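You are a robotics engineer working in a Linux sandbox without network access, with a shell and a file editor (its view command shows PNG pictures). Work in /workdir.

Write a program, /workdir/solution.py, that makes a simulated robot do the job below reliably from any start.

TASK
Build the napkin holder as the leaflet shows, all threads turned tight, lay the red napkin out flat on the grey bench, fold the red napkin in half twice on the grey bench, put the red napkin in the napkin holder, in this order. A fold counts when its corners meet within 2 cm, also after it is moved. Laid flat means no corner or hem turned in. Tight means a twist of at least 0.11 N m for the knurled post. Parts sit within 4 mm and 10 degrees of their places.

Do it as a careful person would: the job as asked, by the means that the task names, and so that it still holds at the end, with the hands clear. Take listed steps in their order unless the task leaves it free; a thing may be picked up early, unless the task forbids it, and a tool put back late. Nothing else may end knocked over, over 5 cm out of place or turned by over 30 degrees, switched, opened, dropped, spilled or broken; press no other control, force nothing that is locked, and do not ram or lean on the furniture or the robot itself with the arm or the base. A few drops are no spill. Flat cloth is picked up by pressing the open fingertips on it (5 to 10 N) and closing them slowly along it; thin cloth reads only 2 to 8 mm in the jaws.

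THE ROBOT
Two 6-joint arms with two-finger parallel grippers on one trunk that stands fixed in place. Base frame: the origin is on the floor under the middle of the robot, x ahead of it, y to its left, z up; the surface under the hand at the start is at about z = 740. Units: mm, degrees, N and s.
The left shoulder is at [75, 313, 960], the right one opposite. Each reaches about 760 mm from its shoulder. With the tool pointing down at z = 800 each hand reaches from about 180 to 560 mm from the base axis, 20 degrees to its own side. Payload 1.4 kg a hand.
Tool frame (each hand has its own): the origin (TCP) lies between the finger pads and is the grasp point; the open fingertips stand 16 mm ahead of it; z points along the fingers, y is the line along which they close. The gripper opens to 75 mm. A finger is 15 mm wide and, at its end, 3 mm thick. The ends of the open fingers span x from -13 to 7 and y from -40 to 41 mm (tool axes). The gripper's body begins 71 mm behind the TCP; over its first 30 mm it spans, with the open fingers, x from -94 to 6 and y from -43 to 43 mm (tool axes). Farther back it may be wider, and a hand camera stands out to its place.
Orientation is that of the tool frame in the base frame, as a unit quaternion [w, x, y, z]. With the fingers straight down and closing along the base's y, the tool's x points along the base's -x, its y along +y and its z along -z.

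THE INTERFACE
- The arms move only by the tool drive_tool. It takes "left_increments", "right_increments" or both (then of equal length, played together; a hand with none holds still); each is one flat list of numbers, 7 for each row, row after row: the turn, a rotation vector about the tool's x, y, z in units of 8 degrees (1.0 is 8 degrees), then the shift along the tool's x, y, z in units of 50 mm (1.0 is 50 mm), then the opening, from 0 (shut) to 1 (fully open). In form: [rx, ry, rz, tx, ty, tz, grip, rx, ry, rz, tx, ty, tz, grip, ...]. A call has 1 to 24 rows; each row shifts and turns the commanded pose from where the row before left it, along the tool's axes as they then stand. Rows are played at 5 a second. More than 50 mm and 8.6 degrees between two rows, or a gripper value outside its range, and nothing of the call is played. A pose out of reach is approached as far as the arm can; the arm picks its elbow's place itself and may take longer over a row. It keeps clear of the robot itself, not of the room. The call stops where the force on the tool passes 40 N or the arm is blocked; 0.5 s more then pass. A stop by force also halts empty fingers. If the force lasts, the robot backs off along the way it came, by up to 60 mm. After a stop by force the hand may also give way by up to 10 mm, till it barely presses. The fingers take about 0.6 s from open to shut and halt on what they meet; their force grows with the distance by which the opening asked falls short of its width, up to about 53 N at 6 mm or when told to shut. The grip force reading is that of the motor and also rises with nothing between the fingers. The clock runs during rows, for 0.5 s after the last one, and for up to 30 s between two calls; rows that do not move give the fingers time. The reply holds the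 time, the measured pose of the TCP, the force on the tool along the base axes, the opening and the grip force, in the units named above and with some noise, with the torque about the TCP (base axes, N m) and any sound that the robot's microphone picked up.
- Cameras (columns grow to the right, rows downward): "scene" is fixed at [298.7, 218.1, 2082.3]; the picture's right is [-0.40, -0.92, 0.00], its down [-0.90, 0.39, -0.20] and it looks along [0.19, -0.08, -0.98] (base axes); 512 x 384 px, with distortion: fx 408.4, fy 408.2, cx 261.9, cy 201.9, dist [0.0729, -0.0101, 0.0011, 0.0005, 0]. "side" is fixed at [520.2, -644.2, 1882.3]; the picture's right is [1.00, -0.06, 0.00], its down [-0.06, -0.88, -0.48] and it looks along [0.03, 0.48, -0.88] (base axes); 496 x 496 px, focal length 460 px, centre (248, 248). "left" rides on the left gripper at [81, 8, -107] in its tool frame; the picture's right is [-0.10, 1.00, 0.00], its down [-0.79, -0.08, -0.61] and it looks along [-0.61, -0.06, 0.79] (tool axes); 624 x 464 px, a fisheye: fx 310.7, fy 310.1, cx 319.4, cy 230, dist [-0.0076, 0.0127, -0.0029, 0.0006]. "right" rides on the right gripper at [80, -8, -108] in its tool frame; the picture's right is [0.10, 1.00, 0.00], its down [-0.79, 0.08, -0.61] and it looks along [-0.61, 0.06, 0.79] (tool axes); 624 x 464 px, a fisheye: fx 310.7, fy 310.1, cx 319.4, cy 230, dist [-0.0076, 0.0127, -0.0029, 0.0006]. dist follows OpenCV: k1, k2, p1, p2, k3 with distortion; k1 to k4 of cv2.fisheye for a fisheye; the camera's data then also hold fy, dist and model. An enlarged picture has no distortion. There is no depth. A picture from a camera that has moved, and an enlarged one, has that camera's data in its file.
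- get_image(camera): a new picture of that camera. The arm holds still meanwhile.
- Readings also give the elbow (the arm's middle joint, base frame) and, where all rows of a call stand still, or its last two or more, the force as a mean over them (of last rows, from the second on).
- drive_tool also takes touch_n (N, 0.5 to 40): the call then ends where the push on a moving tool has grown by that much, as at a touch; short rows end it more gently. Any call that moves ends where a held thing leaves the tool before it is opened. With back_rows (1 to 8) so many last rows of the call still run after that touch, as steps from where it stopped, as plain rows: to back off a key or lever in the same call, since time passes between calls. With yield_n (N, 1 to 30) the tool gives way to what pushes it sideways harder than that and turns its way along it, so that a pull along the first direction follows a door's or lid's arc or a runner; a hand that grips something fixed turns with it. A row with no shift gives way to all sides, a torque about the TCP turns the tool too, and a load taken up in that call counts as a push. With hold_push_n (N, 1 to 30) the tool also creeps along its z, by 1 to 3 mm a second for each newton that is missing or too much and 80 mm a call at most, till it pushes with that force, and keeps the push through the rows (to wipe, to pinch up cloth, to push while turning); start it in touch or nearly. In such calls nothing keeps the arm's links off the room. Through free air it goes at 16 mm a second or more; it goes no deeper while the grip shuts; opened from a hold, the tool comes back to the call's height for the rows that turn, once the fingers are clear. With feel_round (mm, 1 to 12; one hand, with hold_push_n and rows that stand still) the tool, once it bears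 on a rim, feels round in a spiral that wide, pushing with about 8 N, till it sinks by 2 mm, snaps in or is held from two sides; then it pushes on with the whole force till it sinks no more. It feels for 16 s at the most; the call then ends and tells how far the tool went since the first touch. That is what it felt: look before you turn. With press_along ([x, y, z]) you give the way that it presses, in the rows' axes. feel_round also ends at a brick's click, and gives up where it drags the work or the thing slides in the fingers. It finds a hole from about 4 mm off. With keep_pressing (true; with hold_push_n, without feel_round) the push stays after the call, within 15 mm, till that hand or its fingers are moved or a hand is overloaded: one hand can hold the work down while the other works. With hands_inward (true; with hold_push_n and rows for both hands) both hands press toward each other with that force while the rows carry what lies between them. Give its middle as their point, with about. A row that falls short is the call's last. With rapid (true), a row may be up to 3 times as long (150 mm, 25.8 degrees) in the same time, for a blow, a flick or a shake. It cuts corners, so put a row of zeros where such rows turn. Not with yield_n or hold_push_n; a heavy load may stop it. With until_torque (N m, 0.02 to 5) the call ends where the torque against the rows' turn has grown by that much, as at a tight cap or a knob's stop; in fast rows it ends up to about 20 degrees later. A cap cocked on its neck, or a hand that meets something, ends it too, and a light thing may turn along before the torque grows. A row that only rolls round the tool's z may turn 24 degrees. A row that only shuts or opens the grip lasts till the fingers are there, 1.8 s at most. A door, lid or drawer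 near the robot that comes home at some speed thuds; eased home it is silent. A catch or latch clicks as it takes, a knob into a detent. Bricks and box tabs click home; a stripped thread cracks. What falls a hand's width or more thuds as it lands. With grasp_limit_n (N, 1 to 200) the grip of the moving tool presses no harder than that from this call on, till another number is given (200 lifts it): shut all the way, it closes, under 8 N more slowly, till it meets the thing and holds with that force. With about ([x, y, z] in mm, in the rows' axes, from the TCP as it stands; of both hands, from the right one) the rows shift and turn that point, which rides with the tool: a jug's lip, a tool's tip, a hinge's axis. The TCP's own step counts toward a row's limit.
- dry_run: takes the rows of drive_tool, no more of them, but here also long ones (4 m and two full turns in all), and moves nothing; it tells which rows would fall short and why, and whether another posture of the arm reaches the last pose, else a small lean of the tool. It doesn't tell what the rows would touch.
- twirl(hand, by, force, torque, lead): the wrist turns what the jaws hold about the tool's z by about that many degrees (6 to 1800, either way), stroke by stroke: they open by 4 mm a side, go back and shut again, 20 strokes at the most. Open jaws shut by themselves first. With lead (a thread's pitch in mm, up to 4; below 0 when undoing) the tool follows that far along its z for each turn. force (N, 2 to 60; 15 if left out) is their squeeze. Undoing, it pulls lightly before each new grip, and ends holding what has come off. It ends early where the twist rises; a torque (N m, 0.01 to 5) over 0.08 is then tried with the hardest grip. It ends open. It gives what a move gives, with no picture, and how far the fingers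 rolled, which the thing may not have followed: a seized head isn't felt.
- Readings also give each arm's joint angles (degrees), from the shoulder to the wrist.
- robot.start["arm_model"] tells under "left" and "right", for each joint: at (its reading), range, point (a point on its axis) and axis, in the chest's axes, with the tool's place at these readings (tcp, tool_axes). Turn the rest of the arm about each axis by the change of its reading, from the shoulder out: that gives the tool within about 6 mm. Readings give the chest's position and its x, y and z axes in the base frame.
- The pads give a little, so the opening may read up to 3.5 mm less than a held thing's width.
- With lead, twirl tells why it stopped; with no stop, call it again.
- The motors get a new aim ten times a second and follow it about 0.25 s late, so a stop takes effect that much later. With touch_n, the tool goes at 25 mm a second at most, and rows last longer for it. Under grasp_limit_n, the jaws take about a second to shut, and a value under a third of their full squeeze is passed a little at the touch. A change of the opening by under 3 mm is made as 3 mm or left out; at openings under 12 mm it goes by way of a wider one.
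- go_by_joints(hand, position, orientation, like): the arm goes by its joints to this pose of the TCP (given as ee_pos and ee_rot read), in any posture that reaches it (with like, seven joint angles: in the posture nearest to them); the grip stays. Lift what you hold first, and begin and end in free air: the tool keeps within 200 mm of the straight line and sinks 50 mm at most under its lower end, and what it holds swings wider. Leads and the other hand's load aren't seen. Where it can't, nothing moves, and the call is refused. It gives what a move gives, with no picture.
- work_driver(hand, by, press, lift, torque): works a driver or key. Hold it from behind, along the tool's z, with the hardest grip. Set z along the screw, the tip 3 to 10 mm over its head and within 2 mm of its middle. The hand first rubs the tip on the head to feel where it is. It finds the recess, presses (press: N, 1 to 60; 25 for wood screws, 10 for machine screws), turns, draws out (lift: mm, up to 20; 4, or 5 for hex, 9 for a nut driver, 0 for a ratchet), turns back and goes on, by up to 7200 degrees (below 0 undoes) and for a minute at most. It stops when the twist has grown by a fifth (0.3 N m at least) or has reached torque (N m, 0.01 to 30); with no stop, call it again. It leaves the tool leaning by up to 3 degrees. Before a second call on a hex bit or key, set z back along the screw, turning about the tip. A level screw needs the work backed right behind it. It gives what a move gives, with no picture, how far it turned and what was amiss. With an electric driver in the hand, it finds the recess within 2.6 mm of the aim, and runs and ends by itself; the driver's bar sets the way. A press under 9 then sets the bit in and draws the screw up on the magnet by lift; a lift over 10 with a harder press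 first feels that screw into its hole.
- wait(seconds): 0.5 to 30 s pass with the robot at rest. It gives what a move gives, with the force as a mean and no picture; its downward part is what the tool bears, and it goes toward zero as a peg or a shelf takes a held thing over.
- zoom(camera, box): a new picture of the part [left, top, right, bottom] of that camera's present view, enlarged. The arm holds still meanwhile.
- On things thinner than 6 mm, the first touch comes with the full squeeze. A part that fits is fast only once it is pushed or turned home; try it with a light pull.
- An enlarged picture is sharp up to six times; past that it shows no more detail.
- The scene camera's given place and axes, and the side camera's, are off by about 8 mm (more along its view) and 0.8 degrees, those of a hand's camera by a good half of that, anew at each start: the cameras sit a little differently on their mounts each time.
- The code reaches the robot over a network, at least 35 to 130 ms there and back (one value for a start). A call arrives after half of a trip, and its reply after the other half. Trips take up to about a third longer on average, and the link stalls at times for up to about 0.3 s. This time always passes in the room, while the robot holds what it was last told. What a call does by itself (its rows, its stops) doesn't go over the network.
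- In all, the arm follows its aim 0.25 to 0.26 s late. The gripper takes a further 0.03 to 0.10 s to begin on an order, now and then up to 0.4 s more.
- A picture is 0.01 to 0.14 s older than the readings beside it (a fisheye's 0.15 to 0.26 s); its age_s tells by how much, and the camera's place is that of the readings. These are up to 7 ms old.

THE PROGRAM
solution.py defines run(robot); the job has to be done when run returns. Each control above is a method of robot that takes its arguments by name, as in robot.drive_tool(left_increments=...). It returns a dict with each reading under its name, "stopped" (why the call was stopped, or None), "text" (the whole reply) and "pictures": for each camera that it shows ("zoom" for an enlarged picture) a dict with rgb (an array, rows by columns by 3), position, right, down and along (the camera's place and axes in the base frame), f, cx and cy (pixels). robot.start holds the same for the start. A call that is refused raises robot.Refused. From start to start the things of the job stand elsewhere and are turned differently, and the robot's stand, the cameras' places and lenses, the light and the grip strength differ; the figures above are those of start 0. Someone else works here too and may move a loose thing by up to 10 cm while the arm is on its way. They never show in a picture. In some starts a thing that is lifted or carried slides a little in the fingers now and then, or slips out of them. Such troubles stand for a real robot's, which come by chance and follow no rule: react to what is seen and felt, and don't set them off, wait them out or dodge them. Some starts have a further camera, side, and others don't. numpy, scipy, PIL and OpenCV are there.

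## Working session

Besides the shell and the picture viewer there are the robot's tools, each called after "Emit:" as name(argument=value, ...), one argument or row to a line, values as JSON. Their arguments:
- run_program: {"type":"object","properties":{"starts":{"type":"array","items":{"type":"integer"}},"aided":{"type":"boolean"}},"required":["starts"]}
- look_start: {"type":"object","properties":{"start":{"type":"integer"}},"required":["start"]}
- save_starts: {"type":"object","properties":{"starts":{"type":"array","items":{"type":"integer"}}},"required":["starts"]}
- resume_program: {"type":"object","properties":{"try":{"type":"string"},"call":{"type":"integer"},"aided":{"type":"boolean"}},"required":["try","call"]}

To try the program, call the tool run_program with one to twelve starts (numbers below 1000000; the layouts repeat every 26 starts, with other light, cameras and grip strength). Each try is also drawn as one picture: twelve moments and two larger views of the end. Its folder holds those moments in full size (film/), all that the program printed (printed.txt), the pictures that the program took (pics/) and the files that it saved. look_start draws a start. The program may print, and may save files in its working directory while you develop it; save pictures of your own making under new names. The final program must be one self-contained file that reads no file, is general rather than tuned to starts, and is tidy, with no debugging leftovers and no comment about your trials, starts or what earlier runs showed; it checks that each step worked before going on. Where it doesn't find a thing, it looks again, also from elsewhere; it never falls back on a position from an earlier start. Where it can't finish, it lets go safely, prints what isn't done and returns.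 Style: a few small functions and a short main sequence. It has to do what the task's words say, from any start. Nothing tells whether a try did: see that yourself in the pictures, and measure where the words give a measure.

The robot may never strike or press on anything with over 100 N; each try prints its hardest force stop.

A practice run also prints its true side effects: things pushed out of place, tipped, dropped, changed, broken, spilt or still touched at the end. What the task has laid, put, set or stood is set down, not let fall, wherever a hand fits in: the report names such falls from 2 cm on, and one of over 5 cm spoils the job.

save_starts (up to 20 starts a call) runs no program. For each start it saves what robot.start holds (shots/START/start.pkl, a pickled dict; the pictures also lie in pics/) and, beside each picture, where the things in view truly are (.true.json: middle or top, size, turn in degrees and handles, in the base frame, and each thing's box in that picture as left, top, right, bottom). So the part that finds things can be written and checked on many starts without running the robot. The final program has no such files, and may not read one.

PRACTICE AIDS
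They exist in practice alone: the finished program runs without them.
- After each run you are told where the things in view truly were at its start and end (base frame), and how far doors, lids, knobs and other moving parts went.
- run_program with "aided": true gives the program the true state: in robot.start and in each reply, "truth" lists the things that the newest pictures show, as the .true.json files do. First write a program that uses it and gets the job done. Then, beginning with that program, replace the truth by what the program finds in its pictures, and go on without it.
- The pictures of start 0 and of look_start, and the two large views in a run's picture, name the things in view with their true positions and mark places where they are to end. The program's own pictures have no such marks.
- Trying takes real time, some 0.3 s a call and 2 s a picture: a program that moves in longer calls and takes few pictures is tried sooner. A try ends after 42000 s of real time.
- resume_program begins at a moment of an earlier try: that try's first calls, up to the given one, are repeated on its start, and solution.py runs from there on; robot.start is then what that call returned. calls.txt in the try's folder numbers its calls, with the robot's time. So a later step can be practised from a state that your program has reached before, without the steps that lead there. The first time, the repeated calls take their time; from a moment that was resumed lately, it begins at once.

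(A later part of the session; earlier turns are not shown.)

```bash
cd /workdir; cat src/f_assemble.py
```

```text
# ---------------------------------------------------------------- taking parts and passing them on

LOOK_BACK = 70.0
RUN_IN = (0.0, 12.0, 30.0, LOOK_BACK)
MEETING_PLACES = box((340, 410), (-50, 30, 110), (870, 920))
ALL_ATTITUDES = attitudes(range(0, 106, 15))
SCREW_SQUEEZE, TIGHT = 36.0, 0.19  # N, and N m


def backed(tools, by):
    return tools @ shift(z=-by)


def seat_margins(room, part, grips):
    """For each turn of a part and each of some grips, the margin of reach and room at its seat."""
    hand, kind = room.rig.right, part.kind
    tools = (room.holder @ part.seat @ kind.turns)[:, None] @ grips
    slack = np.minimum(hand.slack(tools), hand.slack(moved(tools, 45 * Z)))
    gaps = room.clearance(hand, tools, kind.widths[0] + 12, [part], other=False, load=False)
    return np.minimum(slack, 3 * gaps.reshape(slack.shape))


def seating_grips(room, part):
    """The numbers of the grips with which the right hand can seat a part, and how good each is."""
    grips = part.kind.grips[:part.kind.last]
    margins = seat_margins(room, part, grips).max(0)
    numbers = np.flatnonzero(margins > min(4, margins.max() - 6))
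    askew = 40 * (1 + grips[:, 2, 2]) + 25 * np.abs(grips[:, 2, 1] - 0.13) + np.abs(grips[:, 1, 3]) / 5
    return numbers, (np.minimum(margins, 8) - askew)[numbers]


def gaps_beside(kind, grasp, width, numbers):
    """For some grips, the least gap to a hand that holds the part, while the one comes in and the other goes."""
    grips, taken = grasp @ kind.grips[numbers], kind.widths[0]
    moments = [(backed(grips, b), taken + 12, width) for b in RUN_IN] + [(grips, taken, width)]
    moments += [(shift(z=b) @ grips, taken, width + 10) for b in (0, 15, 40)]
    return np.min([ball_gap(place_balls(tools, hand_balls(theirs)), hand_balls(mine)) for tools, theirs, mine in moments], 0)


def plan_meeting(room, giver, part, grasp, width, numbers, merits):
    """The best (score, giver's pose, taker's grip) for passing a part on."""
    taker, kind = room.rig.other(giver), part.kind
    gaps = gaps_beside(kind, grasp, width, numbers)
    wide = gaps > np.clip(gaps.max() - 2, -2, 4)
    numbers, merits = numbers[wide], (merits + np.minimum(gaps, 9) + 0.6 * np.minimum(gaps, 18) - 12)[wide]
    best = (-np.inf, None, None)
    tools = (np.array([pose(p) for p in MEETING_PLACES])[:, None] @ ALL_ATTITUDES).reshape(-1, 4, 4) @ pose(-carry(grasp, kind.middle))
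    own = np.minimum(giver.slack(tools), giver.slack(backed(tools, 50)))
    tools, own = tools[own > 7][::2], own[own > 7][::2]
    theirs = (tools @ grasp)[:, None] @ kind.grips[numbers]
    slack = np.minimum(own[:, None], np.minimum(taker.slack(theirs), taker.slack(backed(theirs, LOOK_BACK))))
    downward = -(theirs @ taker.mount)[..., 2, 2]
    scores = np.where(slack > 4, np.minimum(slack, 14) + merits + 8 * downward + room.whims(slack.shape), -np.inf)
    for i, k in zip(*np.unravel_index(np.argsort(-scores, None)[:400:5], scores.shape)):
        if scores[i, k] <= best[0]:
            break
        mine, look = arm_balls(giver, tools[i], width), backed(theirs[i, k], LOOK_BACK)
        big = mine[mine[:, 3] > 15]
        gap = min(ball_gap(balls[balls[:, 3] > 15], big) for balls in (arm_balls(taker, t, JAW_SPAN) for t in (theirs[i, k], look)))
        gap = min(gap, ball_gap(place_balls(backed(look, 50), hand_balls(JAW_SPAN)), big) - 20)
        gap = min(gap, room.clearance(giver, [tools[i], backed(tools[i], 50)], other=False, load=False).min() - 10,
                  room.clearance(taker, [theirs[i, k], look], JAW_SPAN, [part], other=False).min() - 10)
        middle = carry(tools[i] @ grasp, kind.middle)
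        behind = middle + np.outer(np.arange(30, 330, 25), unit(middle - at(look @ taker.mount)))
        backdrop = min(ball_gap(np.c_[behind, np.zeros(len(behind))], big), *(block.distance(behind).min() for block in TRUNK))
        score = scores[i, k] + min(gap - 12, 0) + 0.3 * min(backdrop - 30, 0)
        if gap > 2 and score > best[0]:
            best = (score, tools[i], numbers[k])
    return best


def pick_margins(room, hand, part, without=()):
    """For each of a part's grips, the margin of reach and room where the part lies, and the opening to come with."""
    kind = part.kind
    tools = part.pose @ kind.grips
    slack = np.minimum(hand.slack(tools) - 2, np.minimum(hand.slack(backed(tools, LOOK_BACK)), hand.slack(moved(tools, 50 * Z))))
    margins, openings = np.full(len(tools), -np.inf), kind.widths + 14
    for width, spare in itertools.product(set(kind.widths), (14, 8)):
        some = np.flatnonzero((kind.widths == width) & (slack > 1) & (tools[:, 2, 2] < -0.3))
        moments = [(0, 0), (0, width)] + [(b, width + (spare if b < LOOK_BACK else 30)) for b in RUN_IN]
        gaps = np.min([room.clearance(hand, backed(tools[some], b), opening, [part, *without], other=False) - 0.1 * b for b, opening in moments], 0)
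        margin = np.minimum(np.minimum(0.7 * slack[some], 2 * gaps + 4), 6) - (14 - spare) / 3 - 2 * (kind.depths[some] > 11)
        openings[some] = np.where(margin > margins[some], width + spare, openings[some])
        margins[some] = np.maximum(margin, margins[some])
    return margins, openings


def choose_pick(room, hand, part, wanted):
    """The best (score, grip, opening) for picking a part up, so that it can go on to one of the wanted grips of the right hand."""
    kind, (numbers, merits) = part.kind, wanted
    margins, openings = pick_margins(room, hand, part)
    scores = np.where(margins > -2 - 2 * room.mishaps, margins - 2 * (part.pose @ kind.grips)[:, 2, 2] - 4 * part.misses + room.whims(len(margins)) / 3, -np.inf)
    if norm(at(hand.aim) - part.middle) < 150:
        scores -= np.array([apart(hand.aim, t) for t in backed(part.pose @ kind.grips, LOOK_BACK)]) @ (1 / 40, 1 / 12)
    best, tried = (-np.inf, None, None), 0
    for n in np.argsort(-scores):
        if scores[n] <= best[0] or tried == 12:
            break
        score = scores[n] - 9 * (hand is room.rig.left or n not in numbers)
        if hand is room.rig.left and gaps_beside(kind, inv(kind.grips[n]), kind.widths[n], numbers).max() > 6:
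            tried += 1
            score += np.clip(plan_meeting(room, hand, part, inv(kind.grips[n]), kind.widths[n], numbers, merits)[0] / 4 + 2, 0, 9)
        if score > best[0]:
            best = (score, n, openings[n])
    return best


def run_in(hand, tool, opening):
    """Go the last of the way to a grip along the fingers."""
    hand.go(backed(tool, 28), opening=opening)
    hand.settle(backed(tool, 28), 1.5, 3)
    hand.go(hand.aim @ shift(z=26), 9)
    hand.settle(tool, 0.8, 4)


def close_on(room, hand, part, number, opening):
    tool, width = part.pose @ part.kind.grips[number], part.kind.widths[number]
    run_in(hand, tool, opening)
    if apart(hand.pose, tool)[0] > 7 or not width - 5 < hand.jaws(0) < width + 3:
        hand.jaws(opening)
        hand.go(backed(tool, LOOK_BACK))
        part.missed(number)
        raise Mishap(f"the {hand.name} hand missed a {part.kind.name}")
    grasp, part.on_board = inv(hand.pose) @ part.pose, False
    hand.part, hand.grip, hand.grasp = part, number, shift(y=-carry(grasp, at(part.kind.grips[number]))[1]) @ grasp


def lift_out(room, hand, part, in_stands):
    """Lift a gripped part, and return the way. One that lies under something is drawn out sideways; one in stands is rocked so as not to jam."""
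    ways = [[70 * Z]]
    if abs(part.pose[2, 2]) < 0.6:
        ways += [[5 * Z, 5 * Z + far * turn(Z, a)[:3, 0], 70 * Z + far * turn(Z, a)[:3, 0]] for far in (15, 35, 60) for a in range(0, 360, 30)]

    def path(way):
        stops = [hand.aim] + [moved(hand.aim, by) for by in way]
        return [p for a, b in zip(stops, stops[1:]) for p in hand.line(b, 9, a)]

    def merit(way):
        poses = np.array(path(way))
        gaps = room.clearance(hand, moved(poses, 3 * Z), hand.width, other=False)
        return np.minimum(gaps - 2.5, 0).sum() + np.minimum(hand.slack(poses), 0).sum() - 0.1 * len(poses)

    poses = [hand.aim] + path(max(ways, key=merit))
    rocking = [moved(hand.aim, 1.8 * i * Z) @ turn(Y, 2.5 * np.sin(i * np.pi / 2)) @ shift(y=4 * part.misses.any() * np.sin(i * np.pi / 3)) for i in range(1, 17)]
    hand.follow(rocking + poses[4:] if in_stands else poses[1:])
    return poses


def swung(rail, view):
    """The pose of a held rail, which may have swung round its bar and slid along it between the fingers."""
    return darkest_rail(view, [(rail.pose @ shift(0, slide, 56) @ turn(Y, swing) @ shift(z=-56), min(abs(swing) / 18, 2.5) + abs(slide) / 16)
                               for swing in range(-135, 136, 3) for slide in range(-30, 31, 2)])


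def check_grasp(room, hand):
    """See how the part sits in the fingers; tells whether that is about as it was taken."""
    part = hand.part
    if hand.width < 1:
        hand.part = None
        raise Mishap(f"a {part.kind.name} slipped out of the {hand.name} hand")
    view, best = hand.picture(), 0.0
    if part.kind is RAIL:
        part.pose = swung(part, view)
        hand.grasp = inv(hand.pose) @ part.pose
    for mm in (2, 7):
        share, found = match(room, part, enlarge(room, view, part, 2 * mm + 3), (mm, 0.5, mm), (3, 2.5 * mm, 3), hand.pose)
        best = max(best, share)
        if share > 0.62:
            part.pose, hand.grasp = found, inv(hand.pose) @ found
            break
    return best > 0.38


def grounded(room, part, view):
    """A part's pose, slid along the line of sight to the height at which it must lie or stand."""
    resting = room.board @ part.stand if part.on_board else bedded(room, part.kind, part.pose)
    ray = part.middle - at(view.pose)
    return moved(part.pose, ray * np.clip(carry(resting, part.kind.middle)[2] - part.middle[2], -3, 3) / min(ray[2], -0.6 * norm(ray)))


def look_closely(room, part, view):
    """The pose of a part that a hand is about to take; None if it lies elsewhere nearby, where it is then noted."""
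    share, board = sight_board(room, view) if part.on_board else (0, None)
    last = part.pose
    for part.pose, mm in ([(board @ part.stand, 6)] if share > 0.7 else []) + [(last, 6), (last, 14)]:
        if measure(room, part, view, (mm, mm, mm / 2), 8):
            return grounded(room, part, view)
    require(not part.on_board and spot(room, part, view, view), f"a {part.kind.name} is not where it was")


def take(room, hand, part, number, opening):
    """Grip a part and lift it; see that it comes up, and that the parts board does not."""
    in_stands = part.on_board and part.kind is RAIL
    close_on(room, hand, part, number, opening)
    way = lift_out(room, hand, part, in_stands)
    if not check_grasp(room, hand) or (in_stands and sight_board(room, hand.picture())[0] < 0.8 - room.mishaps // 4 / 10):
        hand.follow(way[::-1])
        release(room, hand)
        part.missed(number)
        raise Mishap(f"a {part.kind.name} does not come up as it should")


def pick_up(room, part):
    """Take a loose part with the hand that can best."""
    wanted, seen = seating_grips(room, part), None
    for _ in range(4):
        if seen is None:
            hand = max(room.rig.hands, key=lambda h: choose_pick(room, h, part, wanted)[0] + 1.5 * room.whims(None))
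            park(room, room.rig.other(hand))
        score, number, opening = choose_pick(room, hand, part, wanted)
        print("   pick", hand.name, score, number, opening)
        require(number is not None, f"no hand can get at a {part.kind.name}")
        look = backed(part.pose @ part.kind.grips[number], LOOK_BACK)
        if seen is not None and np.all(np.array(apart(look, hand.pose)) < (25, 17)):
            part.pose = seen
            return take(room, hand, part, number, opening)
        travel(room, hand, look, opening + 16)
        seen = look_closely(room, part, hand.picture())
        if not part.on_board and part.pose[2, 2] < 0.9:
            part.pose = bedded(room, part.kind, part.pose)
    raise Mishap(f"a {part.kind.name} does not lie still")


def first_to_take(room, part):
    """The part itself, or a rail that stands so close over it that the fingers do not get at it."""
    def margin(*without):
        return max(pick_margins(room, hand, part, without)[0].max() for hand in room.rig.hands)

    rails = [p for p in room.parts if p.kind is RAIL and p.on_board and part.kind is POST]
    if rails and (now := margin()) < min(room.mishaps, 4) - 1:
        return max([(now + 3, part)] + [(margin(rail), rail) for rail in rails], key=lambda option: option[0])[1]
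    return part


def release(room, hand, spare=10.0):
    hand.part = None
    hand.jaws(hand.width + spare, grasp_limit_n=200)
    hand.go(backed(hand.aim, 45))


def put_down(room, hand):
    """Lay the held part on an open spot of the bench, toward the left hand's side, and see how it has come to lie."""
    part = hand.part
    balls = np.r_[hand_balls(hand.width + 10), place_balls(hand.grasp, part.balls)]
    tools = ATTITUDES.copy()
    tools[:, :2, 3] = -(tools @ hand.grasp @ pose(part.kind.middle))[:, :2, 3]
    tools[:, 2, 3] = BENCH_Z + 3 - (place_balls(tools, balls) @ [0, 0, 1, -1]).min(1)
    heights = (tools @ hand.grasp @ pose(part.kind.middle))[:, 2, 3]
    spots = box(range(240, 561, 40), range(-440, 481, 40), (0,))
    tools = np.concatenate([moved(tools[heights < heights.min() + 6], spot) for spot in spots[within(spots, room.bench, BENCH_SIZE / 2 - 70)]])
    tools = tools[np.minimum(hand.slack(tools), hand.slack(backed(tools, 45))) > 4]
    points = place_balls(tools @ hand.grasp, part.balls[::3])[..., :3]
    free = np.min([block.distance(points) for block in TRUNK + room.obstacles([part])[len(room.fixtures()):]], (0, 2))
    for tool in tools[np.argsort(norm(tools[:, :2, 3] - (380, 200)) / 12 - np.minimum(free, 55) + room.whims(len(tools)))[:600]]:
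        if room.clearance(hand, moved(tool, 12 * Z), hand.width + 10, other=False)[0] > 12:
            park(room, room.rig.other(hand))
            travel(room, hand, moved(tool, 30 * Z))
            hand.settle(tool, 1.5)
            release(room, hand)
            return search(room, part)
    raise Mishap(f"there is no room to put a {part.kind.name} down")


def pass_on(room, part):
    """Give a part from the left hand to the right, in a grip that can seat it."""
    giver, taker = room.rig.hands
    score, tool, number = plan_meeting(room, giver, part, giver.grasp, giver.width, *seating_grips(room, part))
    print("   meeting", score, number)
    if tool is None:
        return put_down(room, giver)
    park(room, taker)
    travel(room, giver, tool)
    require(check_grasp(room, giver), f"a {part.kind.name} has shifted in the left hand")
    opening = part.kind.widths[number] + 12
    travel(room, taker, backed(part.pose @ part.kind.grips[number], LOOK_BACK), opening + 20)
    giver.part = None
    try:
        if giver.width < 1 or not measure(room, part, taker.picture(), 6, 1.5, least=0.45 if part.kind is PLATE else 0.62):
< truncated lines 281-396 >
...ft(y=-end) for angle in (1, -1) for end in (SOCKET_Y, -SOCKET_Y)]
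    along = [shift(y=y) for y in (3, -3, 6, -6, 9, -9, 12, -12)]
    return [np.eye(4)] * 2 + {POST: ring, RAIL: turned + along[:2] + ring[:6], PLATE: along[:4] + ring[:6:3] + along[4:]}[kind]


def push_in(room, part, seat, depth):
    """Lower the held part into its seat, trying round about till its foot gets down to `depth`; returns the aim that holds it there."""
    hand, kind = room.rig.right, part.kind
    tries, heights = probes(kind), {}
    for fresh in range(len(tries)):
        limit = np.clip(max(heights.values(), default=0) - 6, depth, depth + 3 * (kind is not RAIL))
        number = min(heights, key=heights.get) if depth <= min(heights.values(), default=limit) < limit else fresh
        above = moved(seat @ tries[number] @ inv(hand.grasp), (kind.mouth + 2.5) * Z)
        hand.go(above)
        hand.settle(above, 0.5)
        down = moved(hand.aim, -(kind.mouth + 1) * Z)
        hand.follow(hand.line(down, 4) + [hand.pushing(down, -3 * Z, at(hand.grasp))] * 2)
        heights[number] = part.pose[2, 3] - seat[2, 3] + FLEX * max(0, hand.force[2])
        print("   push", kind.name, number, untwist(inv(seat) @ part.pose), hand.force, round(heights[number], 1), truth_of(room, part))
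        centred = moved(down, (at(seat @ tries[number]) - at(part.pose)) * [0.7, 0.7, 0])
        if "snap" in room.rig.heard or (heights[number] < limit and (kind is POST or stands_in(room, part))):
            return centred
        hand.go(moved(down, (kind.mouth + 7) * Z))
        if kind is RAIL or heights[number] < limit or fresh % 3 == 0:
            seat = hover(room, part, seat, kind.mouth + 6)
    hand.go(moved(above, 40 * Z))
    raise Mishap(f"a {kind.name} does not go into its seat")


def stands_in(room, part):
    """Whether the foot of the held part is seen in its seat, and not beside it."""
    seat = sight_seat(room, part)
    ends = box((0,), np.array((-0.5, 0.5)) * np.ptp(part.kind.points[:, 1]), (0,))
    off = carry(inv(seat) @ part.pose, ends) - ends
    print("   stands", off.ravel())
    return norm(off[:, :2]).max() < 6 and off[:, 2].max() < 8.5


def strokes(hand, seat):
    """The longest run of poses in which the hand can roll round the head of a post on its seat."""
    rolls = np.array([seat @ shift(z=54) @ DOWN @ turn(Z, a) for a in np.arange(0, 720, 7.5)])
    good = (hand.slack(rolls) > 2) & (np.abs(hand.joints(rolls)[:, 5]) < 100)
    runs = [list(run) for ok, run in itertools.groupby(range(len(rolls)), good.__getitem__) if ok]
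    return rolls[max(runs, key=len, default=[])[:24]]


def screw_on(room, part, seat):
    """Turn a post down its stud till the jaws slip round its head; their squeeze limits the torque."""
    hand, head = room.rig.right, part.kind.widths[0]
    down = push_in(room, part, seat, 7.5)
    stroke = strokes(hand, seat)
    hand.go(down)
    park(room, room.rig.left)
    hand.part, turned, tight = None, 0, False
    while not tight and turned < 2400:
        now = np.argmin([apart(hand.aim, t)[1] for t in stroke])
        if turned == 0 and now < len(stroke) - 4 and apart(hand.aim, stroke[now])[1] < 10:
            hand.follow(stroke[now:])
            turned, now = 7.5 * (len(stroke) - now), len(stroke) - 1
        hand.jaws(head + 11)
        if apart(hand.aim, stroke[now])[1] < 10:
            hand.follow([*stroke[now::-3], stroke[0]], rapid=True)
        else:
            travel(room, hand, stroke[0])
        hand.settle(stroke[0], 1.0, 3)
        if hand.jaws(0, grasp_limit_n=SCREW_SQUEEZE if turned < 1200 else 200) < head - 5:
            raise Mishap("a post came off its stud")
        hand.follow([stroke[1], stroke[2], stroke[2]])
        lag = hand.joints(hand.aim)[5] - hand.joints(hand.pose)[5]
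        tight = (room.rig.reply["right_moment"][2] + JOINT_STIFFNESS[5] * (lag - 0.5)) / 2 > TIGHT
        print("   stroke", turned, round(lag, 2), room.rig.reply["right_moment"][2], untwist(inv(stroke[2]) @ hand.pose)[:3])
        if tight:
            hand.follow([stroke[3]] * 2)
        else:
            hand.follow(stroke[3:], until_torque=0.2)
        turned += apart(stroke[0], hand.pose)[1]
    release(room, hand)
    if not tight:
        raise Failed("a post does not get tight")
    return True


def press_home(room, part, seat, down):
    """Press the held rail down, rocking it a little, till it snaps in; tells whether it did."""
    hand = room.rig.right
    for force in range(8, 33, 6):
        slid = at(part.pose) - at(seat) + FLEX * hand.force[2] * Z
        if "snap" in room.rig.heard or slid[2] < -6 or norm(slid[:2]) > 8:
            break
        rocking = [moved(down, 2.5 * turn(Z, a)[:3, 0]) for a in (0, 90, 180, 270)] + [down] * 2
        hand.follow([hand.pushing(p, -force * Z, at(hand.grasp)) for p in rocking])
        print("   press", force, untwist(inv(seat) @ part.pose), hand.force, room.rig.heard)
    return "snap" in room.rig.heard


def click_in(room, part, seat):
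    hand = room.rig.right
    down = push_in(room, part, seat, 6.0)
    if not press_home(room, part, seat, down):
        hand.follow(hand.line(down, 20) + hand.line(moved(down, 50 * Z), 10, down))
        raise Mishap("a rail does not snap in")
    hand.go(moved(down, -2 * Z), 20)
    release(room, hand)
    return True


def click_again(room, part):
    """Take hold of a rail that stands in its sockets, and press it home."""
    hand, (numbers, merits) = room.rig.right, seating_grips(room, part)
    number = numbers[merits.argmax()]
    seat = part.seat @ part.kind.turns[seat_margins(room, part, part.kind.grips[[number]]).argmax()]
    park(room, room.rig.left)
    travel(room, hand, backed(room.holder @ seat @ part.kind.grips[number], LOOK_BACK), 40)
    part.pose, room.rig.heard = sight_holder(room, hand.picture(), reaches=WIDE_SEARCH)[0].value @ seat, ""
    close_on(room, hand, part, number, 24)
    down = hand.aim
    press_home(room, part, part.pose, down)
    hand.go(down, 20)
    release(room, hand)
    return True


def slot_in(room, part, seat):
    """Stand the name plate in its slot; tells whether it is seen to sit right once the fingers are open."""
    hand, middle = room.rig.right, part.kind.middle
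    hand.go(push_in(room, part, seat, 6.0))
    hand.jaws(hand.width + 10)
    off = inv(sight_seat(room, part)) @ part.pose
    release(room, hand, 0)
    return norm(carry(off, middle) - middle) < 4 and abs(off[2, 1]) < np.sin(np.radians(5))


# ---------------------------------------------------------------- building the holder

LANE = 435.0


def workable(room, holder, spare):
    """Whether the right hand reaches all the empty seats of the holder at this pose, with some mm to spare."""
    hand = room.rig.right
    holder = moved(holder, spare * unit((at(holder) - shoulder(hand.side)) * [1, 1, 0]))
    for part in room.parts:
        if part.kind is POST and not part.fast:
            if len(strokes(hand, holder @ part.seat)) < 8:
                return False
        elif not part.fast:
            tools = ((holder @ part.seat @ part.kind.turns)[:, None] @ part.kind.grips[:part.kind.last]).reshape(-1, 4, 4)
            good = (np.minimum(hand.slack(tools), hand.slack(moved(tools, 45 * Z))) > 3) & (tools[:, 2, 2] < -0.7)
            if not np.any(good & (trunk_gap(hand, tools, hand_balls(16)) > 5)):
                return False
    return True


def lane(room, holder):
    """The width of bench that is left for the napkin between the holder and the board."""
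    return carry(inv(room.bench) @ room.board, BOARD[0].points)[:, 1].min() - carry(inv(room.bench) @ holder, HOLDER[0].points)[:, 1].max()


def roomy(room, holder):
    """From 0 to 3, how well a pose of the holder suits the building, and leaves room for the napkin."""
    return workable(room, holder, max(10, 22 - 6 * room.mishaps)) * (1 + np.digitize(lane(room, holder), (LANE - 20, LANE + 20)))


def dragged(holder, socket, by):
    """Where the holder ends when one of its sockets is dragged a little way."""
    point, lever = carry(holder, socket), holder[:3, :3] @ socket
    swing = np.degrees(np.cross(lever, by)[2] / (lever[:2] @ lever[:2] + 170 ** 2))
    return pose(point + by) @ turn(Z, swing) @ pose(-point) @ holder


def stands_free(room, holder):
    """Whether the holder at this pose is on the bench, and has come too near to nothing."""
    rims = [carry(place, box(*[np.linspace(-HOLDER_HALF, HOLDER_HALF, 7)] * 2, (8,))) for place in (holder, room.holder)]
    things = [(block, -10) for block in room.heap] + [(block, 5) for block in [*room.clutter, Block(room.board, (*BOARD_HALF, 99))]]
    return within(rims[0], room.bench, BENCH_SIZE / 2 + 25 + 6 * min(room.mishaps, 4)).all() and all(
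        block.distance(rims[0]).min() > min(least, block.distance(rims[1]).min()) for block, least in things)


def socket_grips(room, socket):
    """The free grips on a socket, in the holder's frame and the best first. A rail has to stand between the fingers."""
    hand, tools = room.rig.right, room.holder @ pose(socket) @ attitudes((0, 15, 30)) @ shift(z=-16)
    tools = tools[np.minimum(hand.slack(tools), hand.slack(backed(tools, LOOK_BACK))) > 4]
    grips = inv(room.holder) @ (tools[room.clearance(hand, tools, 32, other=False) > 1] if len(tools) else tools)
    if any(part.fast and part.kind is RAIL for part in room.parts):
        grips = grips[np.abs(grips[:, 0, 1]) > 0.99]
    return grips[np.argsort(10 * grips[:, 2, 2] - grips[:, :3, 0] @ unit(socket))]


def plan_drag(room, rating, least):
    """The shortest of the drags that bring the holder to a best rated pose: a socket grip, and the holder's poses on the way."""
    hand, best = room.rig.right, (0, None, None)
    drags = [(socket, grips, turn(Z, way)[:3, 0], [room.holder]) for socket in box((-SOCKET_X, SOCKET_X), (-SOCKET_Y, SOCKET_Y), (HOLDER_TOP + 4,))
             for grips in [socket_grips(room, socket)] if len(grips) for way in range(0, 360, 20)]
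    for socket, grips, way, path in sorted(drags, key=lambda drag: drag[2][0]) * 22:
        holder = dragged(path[-1], socket, 15 * way)
        if best[0] < 3 and stands_free(room, holder):
            path.append(holder)
            tools = np.array(path)[:, None] @ grips
            good = np.minimum(hand.slack(tools[::-3]).min(0), hand.slack(backed(tools[-1], 75))) > 4
            if good.any():
                best = max(best, (rating(room, holder), grips[good.argmax()], np.array(path)), key=lambda drag: drag[0])
    require(best[0] > least, "the holder cannot be brought to a better place")
    return best[1:]


def pull_along(room, hand, grip, path):
    """Drag the gripped holder through poses. The hand turns as the holder is seen to, so that no finger bears on a rail."""
    askew = 0.0
    for count, goal in enumerate([*path[1:], path[-1]] @ inv(path[0]) @ hand.pose, 1):
        hand.go(hand.corrected(pose(at(goal)) @ turn(Z, askew) @ pose(-at(goal)) @ goal, 0.9, 70), 12)
        place_holder(room, hand.pose @ inv(grip))
        if count % 2 == 0 and any(part.fast and part.kind is RAIL for part in room.parts):
            with contextlib.suppress(Mishap):
                sight_holder(room, hand.picture(), reaches=WIDE_SEARCH)
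                askew += heading((room.holder @ grip @ inv(hand.pose))[:3, 0])
                print("   askew", count, round(askew, 1), hand.force)


def drag_holder(room, rating=roomy, least=0.0):
    """Pull the holder along by one of its sockets; returns whether the hand got a hold of that."""
    hand = room.rig.right
    grip, path = plan_drag(room, rating, least)
    print("   drag", at(grip), at(path[0]), heading(path[0, :3, 0]), at(path[-1]), heading(path[-1, :3, 0]))
    travel(room, hand, backed(room.holder @ grip, LOOK_BACK), 50)
    run_in(hand, sight_holder(room, hand.picture())[0].value @ grip, 32)
    held = 11 < hand.jaws(0) < 20
    if held:
        with contextlib.suppress(Mishap):
            pull_along(room, hand, inv(room.holder) @ hand.pose, path)
        hand.go(hand.pose)
    release(room, hand, 16)
    hand.go(backed(hand.aim, 30), opening=50)
    print("   dragged", held, at(room.holder), heading(room.holder[:3, 0]))
    sight_holder(room, hand.picture(), reaches=WIDE_SEARCH)
    print("   sighted", at(room.holder), heading(room.holder[:3, 0]))
    return held


def fit_step(room, part):
    """Take the next step with a part, from whichever hand has it."""
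    left, right = room.rig.hands
    if not workable(room, room.holder, -4 if right.part or left.part else 4):
        if right.part:
            put_down(room, right)
        drag_holder(room)
    elif not left.part and not right.part:
        pick_up(room, first_to_take(room, part))
    elif part not in (left.part, right.part):
        put_down(room, left if left.part else right)
    elif left.part:
        pass_on(room, part)
    elif not held_well(right):
        put_down(room, right)
    else:
        room.rig.heard = ""
        part.fast = {POST: screw_on, RAIL: click_in, PLATE: slot_in}[part.kind](room, part, over_seat(room, part))
        place_holder(room, room.holder)
    return part.fast


def find_again(room, part):
    """Look anew at the bench and at the part; a held one that gives trouble is laid down, to be taken afresh."""
    relocate(room)
    for hand in room.rig.hands:
        if hand.part and check_grasp(room, hand) and room.mishaps % 3:
            return
        if hand.part:
            return put_down(room, hand)
    search(room, part)


def persist(room, what, step, recover, most=14):
    """Take steps till one has a result, and return that; after a mishap, recover first."""
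    room.mishaps, amiss = 0, False
    for _ in range(3 * most):
        try:
            if amiss:
                recover()
            amiss = False
            result = step()
            if result:
                return result
        except Mishap as mishap:
            print(f"Trying again: {mishap}.")
            room.mishaps, amiss = room.mishaps + 1, True
        if room.mishaps > most:
            break
        checkpoint(room, what)
    if amiss:
        recover()
    raise Failed(f"I could not {what}")


def build_holder(room):
    """Fit the parts in the leaflet's order."""
    list_parts(room)
    for part in room.parts[:2]:
        persist(room, "find both posts", lambda: search(room, part) or True, lambda: relocate(room), 3)
    if lane(room, room.holder) < LANE:
        persist(room, "make room", lambda: drag_holder(room), lambda: relocate(room))
    for part in room.parts:
        persist(room, f"fit a {part.kind.name}", lambda: fit_step(room, part), lambda: find_again(room, part))


def secure_rails(room):
    """Press the rails home again, if one has been heard to pop loose."""
    for part in room.parts:
        if part.kind is RAIL and room.rig.loose:
            persist(room, "click a rail in again", lambda: click_again(room, part), lambda: relocate_boards(room), 3)
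    room.rig.loose = 0
```

```bash
cd /workdir; sed -n 278,400p src/f_assemble.py
```

```text
    giver.part = None
    try:
        if giver.width < 1 or not measure(room, part, taker.picture(), 6, 1.5, least=0.45 if part.kind is PLATE else 0.62):
            raise Mishap(f"the right hand does not see the {part.kind.name}")
        close_on(room, taker, part, number, opening)
        if giver.jaws(giver.width + 10) < giver.opening - 4:
            giver.jaws(0)
            release(room, taker)
            raise Mishap("the fingers of the two hands are in each other's way")
    except Mishap:
        giver.part = part
        raise
    giver.go(backed(giver.aim, 50))
    park(room, giver)


# ---------------------------------------------------------------- seating the parts

def sight_holder(room, view, hiding=(), reaches=NEAR_SEARCH):
    """The holder's pose as a hand's camera sees it, and that sight."""
    camera, holder = [view.tool, view.hand.mount], Unknown(room.holder, (reaches[0] / 3,) * 2 + (2,), (0.5, 0.5, reaches[0] / 10))
    hiding = own_hand(view, camera) + [([holder, p.seat], p.kind.solids) for p in room.parts if p.fast] + list(hiding)
    sight = Sight(view, camera, [holder], HOLDER, hiding)
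    share = fit([sight], [holder], reaches)
    trace(sight, f"holder {share:.2f}")
    if share < 0.55:
        raise Mishap("the holder is not where it was")
    place_holder(room, holder.value)
    return holder, sight


def watch(room, part, seat):
    """Bring the left hand's camera to see a seat from the side, which the right hand's sees from above."""
    left, right = room.rig.hands
    point = carry(seat, (0, 0, 30))
    tools = lookouts(room, left, point, (330, 400, 480, 580, 700), 815)
    gazes, ranges = gaze_of(left, tools, point), norm((tools @ left.mount)[:, :3, 3] - point)
    sideways = 1 if part.kind is POST else np.minimum(np.abs(gazes @ seat[:3, 0]), 0.75)
    merits = sideways - np.abs(gazes[:, 2] + 0.4) - ranges / 600 - np.abs(left.joints(tools) - left.joints(left.aim)).sum(1) / 3000
    best, seated = tools[np.argsort(-merits)[:180:15]], seat @ inv(right.grasp)
    gaps = [min(gap_to_partner(left, tool), arms_apart({left: tool, right: seated}), 40) for tool in best]
    for tool in best[np.argsort(np.negative(gaps), kind="stable")[:4]]:
        with contextlib.suppress(Mishap):
            return travel(room, left, tool, JAW_SPAN)


def sight_seat(room, part):
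    """Correct the pose of a part that is held at its seat; returns the seat's pose as seen with it. The part may have slid or swung in the fingers."""
    (left, hand), kind = room.rig.hands, part.kind
    view, side = hand.picture(), left.picture()
    guesses = [part.pose @ shift(y=slide) for slide in (0, 10, -10)]
    if kind is RAIL:
        guesses = [swung(part, view), *guesses, *(part.pose @ shift(z=56) @ turn(Y, swing) @ shift(z=-56) for swing in (17, -17))]
    part.pose, middle = guesses[0], hand.pose if kind is RAIL else pose(part.middle, hand.pose)
    place, lookout = Unknown(middle, (3, 0.5, 3), 5 if kind is RAIL else 3), Unknown(side.tool, 8, 1.5)
    body = [place, inv(middle) @ part.pose]
    holder, above = sight_holder(room, view, [(body, kind.solids)])
    beside = Sight(side, [lookout, left.mount], [holder], HOLDER, above.screens + own_hand(side, [lookout]))
    sights, own = [], []
    for whole in [above] + [beside] * (fit([beside], [lookout], NEAR_SEARCH) > 0.55):
        near = room.rig.zoom(whole.view, np.r_[outskirts(part, 6), carry(room.holder @ part.seat, box((-20, 20), (-20, 20), (0,)))], 104)
        sights += [whole, Sight(near, whole.camera, [holder], HOLDER[:2] + (RIMS if kind is RAIL else HOLDER[2:] + STUDS), whole.screens)]
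        own.append(Sight(near, whole.camera, body, kind.solids, own_hand(view, above.camera) + own_hand(whole.view, whole.camera) + [([holder], HOLDER[1:])]))
    fits = []
    for guess in guesses:
        place.guess, place.step = guess @ inv(body[1]), np.zeros(6)
        fit(sights + own, [holder, place, lookout], (30, 20, 14, 10, 7, 5, 3, 2))
        trace(sights[1::2] + own, f"seat {np.round([s.matched() / max(20, s.expected) for s in sights + own], 2)}")
        fits.append((sum(s.matched() for s in own) / max(20, sum(s.expected for s in own)), resolve(body), holder.value))
        if kind is POST or fits[-1][0] > 0.82:
            break
    share, found, base = max(fits, key=lambda fit: fit[0]) if kind is RAIL or fits[-1][0] > 0.82 else fits[0]
    if share > 0.5:
        hand.grasp = inv(hand.pose) @ found
    part.pose = hand.pose @ hand.grasp
    seat = min(base @ part.seat @ kind.turns, key=lambda seat: apart(seat, part.pose)[1])
    print("   seen", untwist(inv(seat) @ part.pose), truth_at(room, part, seat))
    return seat


def held_well(hand):
    """Whether the part sits in the fingers about as one of the grips for seating it has it."""
    kind = hand.part.kind
    return hand.grip < kind.last and np.all(np.array(apart(inv(hand.grasp), kind.grips[hand.grip])) < (16, 18))


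def over_seat(room, part):
    """Bring the held part close over its seat; returns the seat's pose as the hand sees it."""
    hand, kind = room.rig.right, part.kind
    tools = room.holder @ part.seat @ kind.turns @ inv(hand.grasp)
    slack = seat_margins(room, part, inv(hand.grasp)[None])[:, 0]
    if kind is POST:
        first = strokes(hand, room.holder @ part.seat)[1]
        liking = -np.array([apart(tool, first)[1] for tool in tools]) / 10
    else:
        liking = unit(at(room.holder) - at(room.holder @ part.seat)) @ -tools[:, :3, 0].T
    seat = room.holder @ part.seat @ kind.turns[np.argmax(np.minimum(slack, 6) + liking)]
    aloft = np.array([moved(seat @ inv(hand.grasp), height * Z) for height in (64, 55, 46)])
    travel(room, hand, aloft[np.argmax(np.minimum(hand.slack(aloft), 1))])
    require(check_grasp(room, hand), f"a {kind.name} has shifted in the right hand")
    watch(room, part, seat)
    for height in (kind.mouth + 18, kind.mouth + 6):
        seat = hover(room, part, seat, height)
    return seat


def hover(room, part, seat, height):
    """Hold a part at a height over its seat, and look at both."""
    hand = room.rig.right
    require(hand.width > 1 and held_well(hand), f"a {part.kind.name} has shifted in the right hand")
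    hand.go(moved(seat @ inv(hand.grasp), height * Z), 15)
    hand.settle(moved(seat @ inv(hand.grasp), height * Z))
    return sight_seat(room, part)


def probes(kind):
    """Changes to a seat's pose at which to try a part, in turn."""
    ring = [pose(radius * turn(Z, a)[:3, 0]) for radius in (1.8, 3.5) for a in range(0, 360, 60)]
    turned = [shift(y=end) @ turn(Z, angle) @ shift(y=-end) for angle in (1, -1) for end in (SOCKET_Y, -SOCKET_Y)]
    along = [shift(y=y) for y in (3, -3, 6, -6, 9, -9, 12, -12)]
    return [np.eye(4)] * 2 + {POST: ring, RAIL: turned + along[:2] + ring[:6], PLATE: along[:4] + ring[:6:3] + along[4:]}[kind]
```

```bash
cd /workdir; grep -n -i "plate\|stands\|Trying" runs/172_start104/log.txt | cut -c1-230 | head -70; cat dev/replay.py
```

```text
159:   stands [-0.8  2.6 -0.9 -0.5  2.6  0.4]
162:Trying again: a rail does not snap in.
211:   stands [ 0.4  1.2 -1.2  0.9  1.1  5.2]
218:   t136 name plate 0.97 a0
221:   t137 name plate 0.98 a0
222:[checkpoint fit a name plate: call 522]
224:   t138 name plate 0.85 a0
225:   t139 name plate 1.00 a0
227:[checkpoint fit a name plate: call 541]
228:   t140 name plate 0.97 a0
241:   push name plate 0 [-2.8 -5.5 12.2 -1.3  0.6 -0.1] [-2.4  0.6  8.8] 15.3 err [-1.8 -4.2  2.8] tilt 2/2
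246:   push name plate 1 [-4.4 -8.8 12.9 -2.4  1.2 -0.2] [-2.4  0.1  8.9] 16.1 err [-1.7 -4.4  3.5] tilt 3/2
247:   push name plate 2 [-4.1 -4.2 12.8 -1.9  0.9  0.1] [-1.6 -0.7  9.6] 16.2 err [-2.2 -4.4  3.4] tilt 2/2
248:   push name plate 3 [ -5.3 -11.1  12.8  -2.    0.8  -0. ] [0.6 0.4 6.8] 15.1 err [-3.3 -5.4  3.3] tilt 2/2
253:   push name plate 4 [-4.8 -4.1 12.5 -2.2  1.1 -0.1] [-3.5  0.9  6.4] 14.7 err [-2.2 -3.7  3.5] tilt 2/2
254:   push name plate 5 [ -3.5 -14.3  12.   -1.7   1.    0.3] [-2.7  1.2  9.5] 15.3 err [-1.9 -4.1  3. ] tilt 2/1
255:   push name plate 6 [-2.7 -6.2 12.5 -1.7  0.6 -0.1] [0.9 0.  5.8] 14.5 err [-2.  -4.7  4.5] tilt 2/1
260:   push name plate 7 [-5.1 -6.8 12.8 -1.9  0.9 -0.3] [-1.2  0.1  9.8] 16.3 err [-2.1 -3.4  3.2] tilt 2/1
261:   push name plate 8 [-3.2  0.3 13.  -2.5  0.4  0.3] [-5.   3.   8.7] 16.1 err [-2.4 -4.9  3.4] tilt 2/2
262:   push name plate 9 [ -3.3 -16.9  13.1  -2.2   0.9   0.1] [-1.3  0.   8.8] 16.1 err [-2.1 -4.2  3.4] tilt 2/2
267:   push name plate 10 [-3.8  3.3 13.5 -2.   0.9 -0.1] [-2.9  0.1  9.2] 16.7 err [-2.3 -3.5  3.8] tilt 2/1
268:   push name plate 11 [ -4.4 -19.3  13.3  -1.9   0.9  -0. ] [-0.1  1.4  7.5] 15.9 err [-2.6 -4.3  3.6] tilt 2/1
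269:STORY [a name plate does not go int]
270:Trying again: a name plate does not go into its seat.
271:[checkpoint fit a name plate: call 691]
274:   t165 name plate 0.86 a0
275:   t166 name plate 0.85 a0
284:   push name plate 0 [-4.5 -7.7 13.  -1.8  1.  -0.1] [-2.2  1.   9. ] 16.1 err [-2.7 -4.4  3.7] tilt 2/2
289:   push name plate 1 [-3.  -6.1 12.1 -1.4  0.9  0. ] [-0.5  0.2  7.1] 14.6 err [-1.8 -3.6  3.8] tilt 2/0
290:   push name plate 2 [-4.5 -4.2 12.3 -1.8  1.1  0. ] [-6.6  0.9  9.4] 15.6 err [-2.8 -4.1  4. ] tilt 2/1
291:   push name plate 3 [-3.2 -8.4 12.  -1.4  0.7 -0.3] [-1.8  0.2  7. ] 14.5 err [-2.5 -3.8  3.7] tilt 2/0
296:   push name plate 4 [-3.2 -0.  12.5 -1.5  1.2 -0.4] [-2.4  0.9  8.4] 15.4 err [-1.6 -3.3  3.7] tilt 2/1
297:   push name plate 5 [ -4.4 -13.8  12.9  -1.9   1.   -0.2] [-0.6 -0.7  8.8] 15.9 err [-1.9 -3.1  4.1] tilt 2/1
298:   push name plate 6 [ 1.4 -0.1 11.7 -0.5 -0.1  0.1] [-6.3  1.5 12.6] 16.1 err [-1.3 -4.2  3.9] tilt 0/1
303:   push name plate 7 [-4.8 -7.  12.7 -2.   1.   0. ] [-0.7 -0.9  9.1] 15.9 err [-2.5 -2.7  3.1] tilt 2/1
304:   push name plate 8 [-3.9  3.  12.3 -1.6  0.7 -0.1] [-3.   1.4  8.4] 15.3 err [-2.4 -4.2  3.8] tilt 2/0
305:   push name plate 9 [ -4.1 -16.1  12.4  -1.8   1.1  -0.1] [-1.7  0.7  9.4] 15.7 err [-2.4 -3.6  3.8] tilt 2/1
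310:   push name plate 10 [-3.8  3.7 12.4 -1.8  0.6 -0.3] [-5.1  3.1  6.3] 14.7 err [-2.2 -3.2  3.9] tilt 2/1
311:   push name plate 11 [ -3.8 -17.8  12.3  -1.4   1.   -0.5] [-1.5  0.4  9.6] 15.7 err [-2.6 -3.3  3.7] tilt 2/0
312:STORY [a name plate does not go int]
313:Trying again: a name plate does not go into its seat.
314:[checkpoint fit a name plate: call 857]
317:   t187 name plate 0.86 a0
318:   t188 name plate 0.85 a0
327:   push name plate 0 [-3.8 -7.5 12.3 -2.   0.9 -0.3] [-1.6  0.8  9.1] 15.4 err [-2.8 -3.2  3.8] tilt 2/1
332:   push name plate 1 [-5.1 -6.4 12.6 -1.7  0.7 -0.5] [-1.8  0.   8.4] 15.5 err [-2.9 -5.   3.9] tilt 2/1
333:   push name plate 2 [-4.1 -4.3 12.7 -1.9  1.1 -0.1] [-1.7  0.6  7.7] 15.4 err [-2. -3.  4.] tilt 2/1
334:   push name plate 3 [ -3.4 -11.6  12.6  -2.1   0.8   0.1] [-3.7  2.   7.9] 15.4 err [-1.8 -3.1  2.9] tilt 2/1
339:   push name plate 4 [-4.1  0.3 12.5 -1.8  0.5 -0.2] [-1.9  0.8  6.6] 14.9 err [-2.1 -4.6  4. ] tilt 2/1
340:   push name plate 5 [ -2.5 -12.   12.3  -1.6   0.8  -0.3] [-5.5  1.9  9.3] 15.5 err [-0.9 -3.5  3.7] tilt 2/0
341:   push name plate 6 [-2.5 -7.6 12.7 -2.1  1.  -0.1] [-3.2  1.2  9.1] 15.8 err [-1.4 -3.6  3.1] tilt 2/1
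346:   push name plate 7 [-6.  -7.7 12.4 -1.9  0.9 -0.1] [-0.5 -0.8  8. ] 15.2 err [-2.8 -3.8  3.2] tilt 2/1
347:   push name plate 8 [-2.9  2.5 12.2 -1.5  0.7 -0.3] [-3.   0.7  9.9] 15.7 err [-3.  -3.1  4. ] tilt 2/1
348:   push name plate 9 [ -3.6 -17.2  12.3  -2.    0.6  -0. ] [-1.2 -0.1  8.4] 15.3 err [-3.4 -4.2  3.1] tilt 2/1
353:   push name plate 10 [-4.7  4.3 12.6 -1.8  0.9 -0.3] [-1.7  0.   8.6] 15.7 err [-1.8 -4.1  4.2] tilt 2/1
354:   push name plate 11 [ -3.8 -19.   12.5  -1.7   1.1   0.3] [-2.1  1.3  7.1] 14.9 err [-1.4 -3.2  4. ] tilt 2/1
355:STORY [a name plate does not go int]
356:Trying again: a name plate does not go into its seat.
357:[checkpoint fit a name plate: call 1023]
360:   t209 name plate 0.86 a0
361:   t210 name plate 0.00 a2
362:   t211 name plate 0.00 a2
363:   t212 name plate 0.98 a0
365:   t213 name plate 1.00 a0
368:   t214 name plate 1.00 a0
369:[checkpoint fit a name plate: call 1062]
370:   t215 name plate 0.00 a2
371:   t216 name plate 0.00 a2
372:   t217 name plate 1.00 a0
373:[checkpoint fit a name plate: call 1077]
from util import *
import lib,re
class Replay:
    Refused=KeyError
    def __init__(s,c,n): s.c,s.n,s.truth=c,n,[]
    def __getattr__(s,name):
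        def f(**k):
            s.n+=1
            while s.c[s.n][0]!=name or s.c[s.n][1].get('camera')!=k.get('camera'): s.n+=1
            return s.c[s.n][2]
        return f
if __name__=='__main__':
  for run in sys.argv[1:]:
    c=calls(run); txt=open(f'/workdir/runs/{run}/log.txt').read(); n0=int(re.findall(r'call (\d+)\]',txt[:txt.index('push name plate')])[-1])
    room=ck(run,n0); hand=room.rig.right; part=hand.part; R=room.rig.robot=Replay(c,n0)
    lib.trace=lambda s,n: print('  ',n) if 'holder' not in n else 0; lib.truth_of=lib.truth_at=lambda *a:''
    pics=[n for n in range(n0+1,n0+60) if c[n][0]=='get_image' and c[n][1]['camera']=='right']; print(run)
    for k,n in enumerate(pics[:3]):
        room.rig.update(next(c[m][2] for m in range(n,0,-1) if 'left_ee_pos' in c[m][2])); R.n=n-1
        check_grasp(room,hand) if k==0 else sight_seat(room,part)
```

```bash
cd /workdir; sed -n 222,252p runs/172_start104/log.txt | cut -c1-200; grep -n "def truth_of" -A16 dev/devtail.py; grep -n "def truth_at" -A12 dev/devtail.py; cat dev/t.sh
```

```text
[checkpoint fit a name plate: call 522]
   meeting 11.134266393341925 55
   t138 name plate 0.85 a0
   t139 name plate 1.00 a0
       err [ 2.8 -4.   3.6] tilt 49/50
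[checkpoint fit a name plate: call 541]
   t140 name plate 0.97 a0
   t141 holder 0.99
   t142 seat [0.9 0.9 0.8 0.6 0.5 0.9]
   t143 seat [0.9 0.9 0.8 0.6 0.5 0.9]
   seen [-1.7  2.9 28.7  0.4 -0.7  0.6] E [-1.4  0.2  1.7] tilt 1/1
   t144 holder 0.99
   t145 seat [1.  1.  0.9 1.  0.6 0.8]
   t146 seat [1.  1.  0.9 1.  0.6 0.8]
   t147 seat [1.  1.  0.9 1.  0.6 0.6]
   t148 seat [1.  1.  0.9 1.  0.6 0.6]
   t149 seat [1.  1.  0.8 1.  0.8 0.6]
   t150 seat [1.  1.  0.8 1.  0.8 0.6]
   seen [ 0.8 -0.1 19.4 -0.5 -0.2  0.6] E [-0.7  0.6  1.4] tilt 1/1
   push name plate 0 [-2.8 -5.5 12.2 -1.3  0.6 -0.1] [-2.4  0.6  8.8] 15.3 err [-1.8 -4.2  2.8] tilt 2/2
   t151 holder 1.00
   t152 seat [1.  0.9 0.9 1.  0.8 0.9]
   t153 seat [1.  0.9 0.9 1.  0.8 0.9]
   seen [-0.1 -0.6 18.7 -0.2  0.6  0.7] E [-0.2  1.   0.7] tilt 1/1
   push name plate 1 [-4.4 -8.8 12.9 -2.4  1.2 -0.2] [-2.4  0.1  8.9] 16.1 err [-1.7 -4.4  3.5] tilt 3/2
   push name plate 2 [-4.1 -4.2 12.8 -1.9  0.9  0.1] [-1.6 -0.7  9.6] 16.2 err [-2.2 -4.4  3.4] tilt 2/2
   push name plate 3 [ -5.3 -11.1  12.8  -2.    0.8  -0. ] [0.6 0.4 6.8] 15.1 err [-3.3 -5.4  3.3] tilt 2/2
   t154 holder 1.00
   t155 seat [1.  0.9 0.9 1.  0.7 0.9]
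   t156 seat [1.  0.9 0.9 1.  0.7 0.9]
   seen [ 0.9 -0.2 19.7 -0.2  0.   0.5] E [0.5 1.3 1.7] tilt 0/1
103:def truth_of(room, part):
104-    name = {'post': 'knurled post', 'rail': 'wire rail'}.get(part.kind.name, part.kind.name)
105-    c = [t for t in things(room.rig, name) if 'centre' in t]
106-    if not c: return 'no truth'
107-    t = min(c, key=lambda t: norm(t['centre'] - part.middle))
108-    return f"err {part.middle - t['centre'] - getattr(room, 'off', 0)} tilt {np.degrees(np.arccos(part.pose[2, 2])):.0f}/{t['tilt']}"
109-def truth_at(room, part, seat):
110-    name = {'post': 'knurled post', 'rail': 'wire rail'}.get(part.kind.name, part.kind.name)
111-    c = [t for t in things(room.rig, name) if 'centre' in t]; H = [t for t in things(room.rig, 'napkin holder') if 'centre' in t]
112-    if not c or not H: return 'no truth'
113-    t = min(c, key=lambda t: norm(t['centre'] - part.middle)); H = flat_pose(*H[0]['centre'][:2], H[0]['yaw'])
114-    S = min(H @ part.seat @ part.kind.turns, key=lambda s: apart(s, seat)[1])
115-    return f"E {carry(inv(seat), part.middle) - carry(inv(S), t['centre'])} tilt {np.degrees(np.arccos((inv(seat) @ part.pose)[2, 2])):.0f}/{t['tilt']}"
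109:def truth_at(room, part, seat):
110-    name = {'post': 'knurled post', 'rail': 'wire rail'}.get(part.kind.name, part.kind.name)
111-    c = [t for t in things(room.rig, name) if 'centre' in t]; H = [t for t in things(room.rig, 'napkin holder') if 'centre' in t]
112-    if not c or not H: return 'no truth'
113-    t = min(c, key=lambda t: norm(t['centre'] - part.middle)); H = flat_pose(*H[0]['centre'][:2], H[0]['yaw'])
114-    S = min(H @ part.seat @ part.kind.turns, key=lambda s: apart(s, seat)[1])
115-    return f"E {carry(inv(seat), part.middle) - carry(inv(S), t['centre'])} tilt {np.degrees(np.arccos((inv(seat) @ part.pose)[2, 2])):.0f}/{t['tilt']}"
#!/bin/bash
# t.sh RUN cols size first last | RUN:n ... : montage of trace pictures
/workdir/py - "$@" <<'PY'
import sys,os; sys.path.insert(0,'/workdir/dev')
from util import *
import glob
cols,size=int(sys.argv[1]),int(sys.argv[2]); ims=[];lab=[]
for a in sys.argv[3:]:
    if '_start' in a: run=a; continue
    lo,_,hi=a.partition('-')
    for n in range(int(lo),int(hi or lo)+1):
        p=f'/workdir/runs/{run}/t{n:03d}.jpg'
        if not os.path.exists(p): continue
        im=np.array(Image.open(p).convert('RGB')); k=size/max(im.shape[:2]); ims.append(cv2.resize(im,None,fx=k,fy=k,interpolation=cv2.INTER_AREA)); lab.append(run.split('start')[1])
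mont(ims,'/workdir/a.png',cols,1,lab)
PY
```

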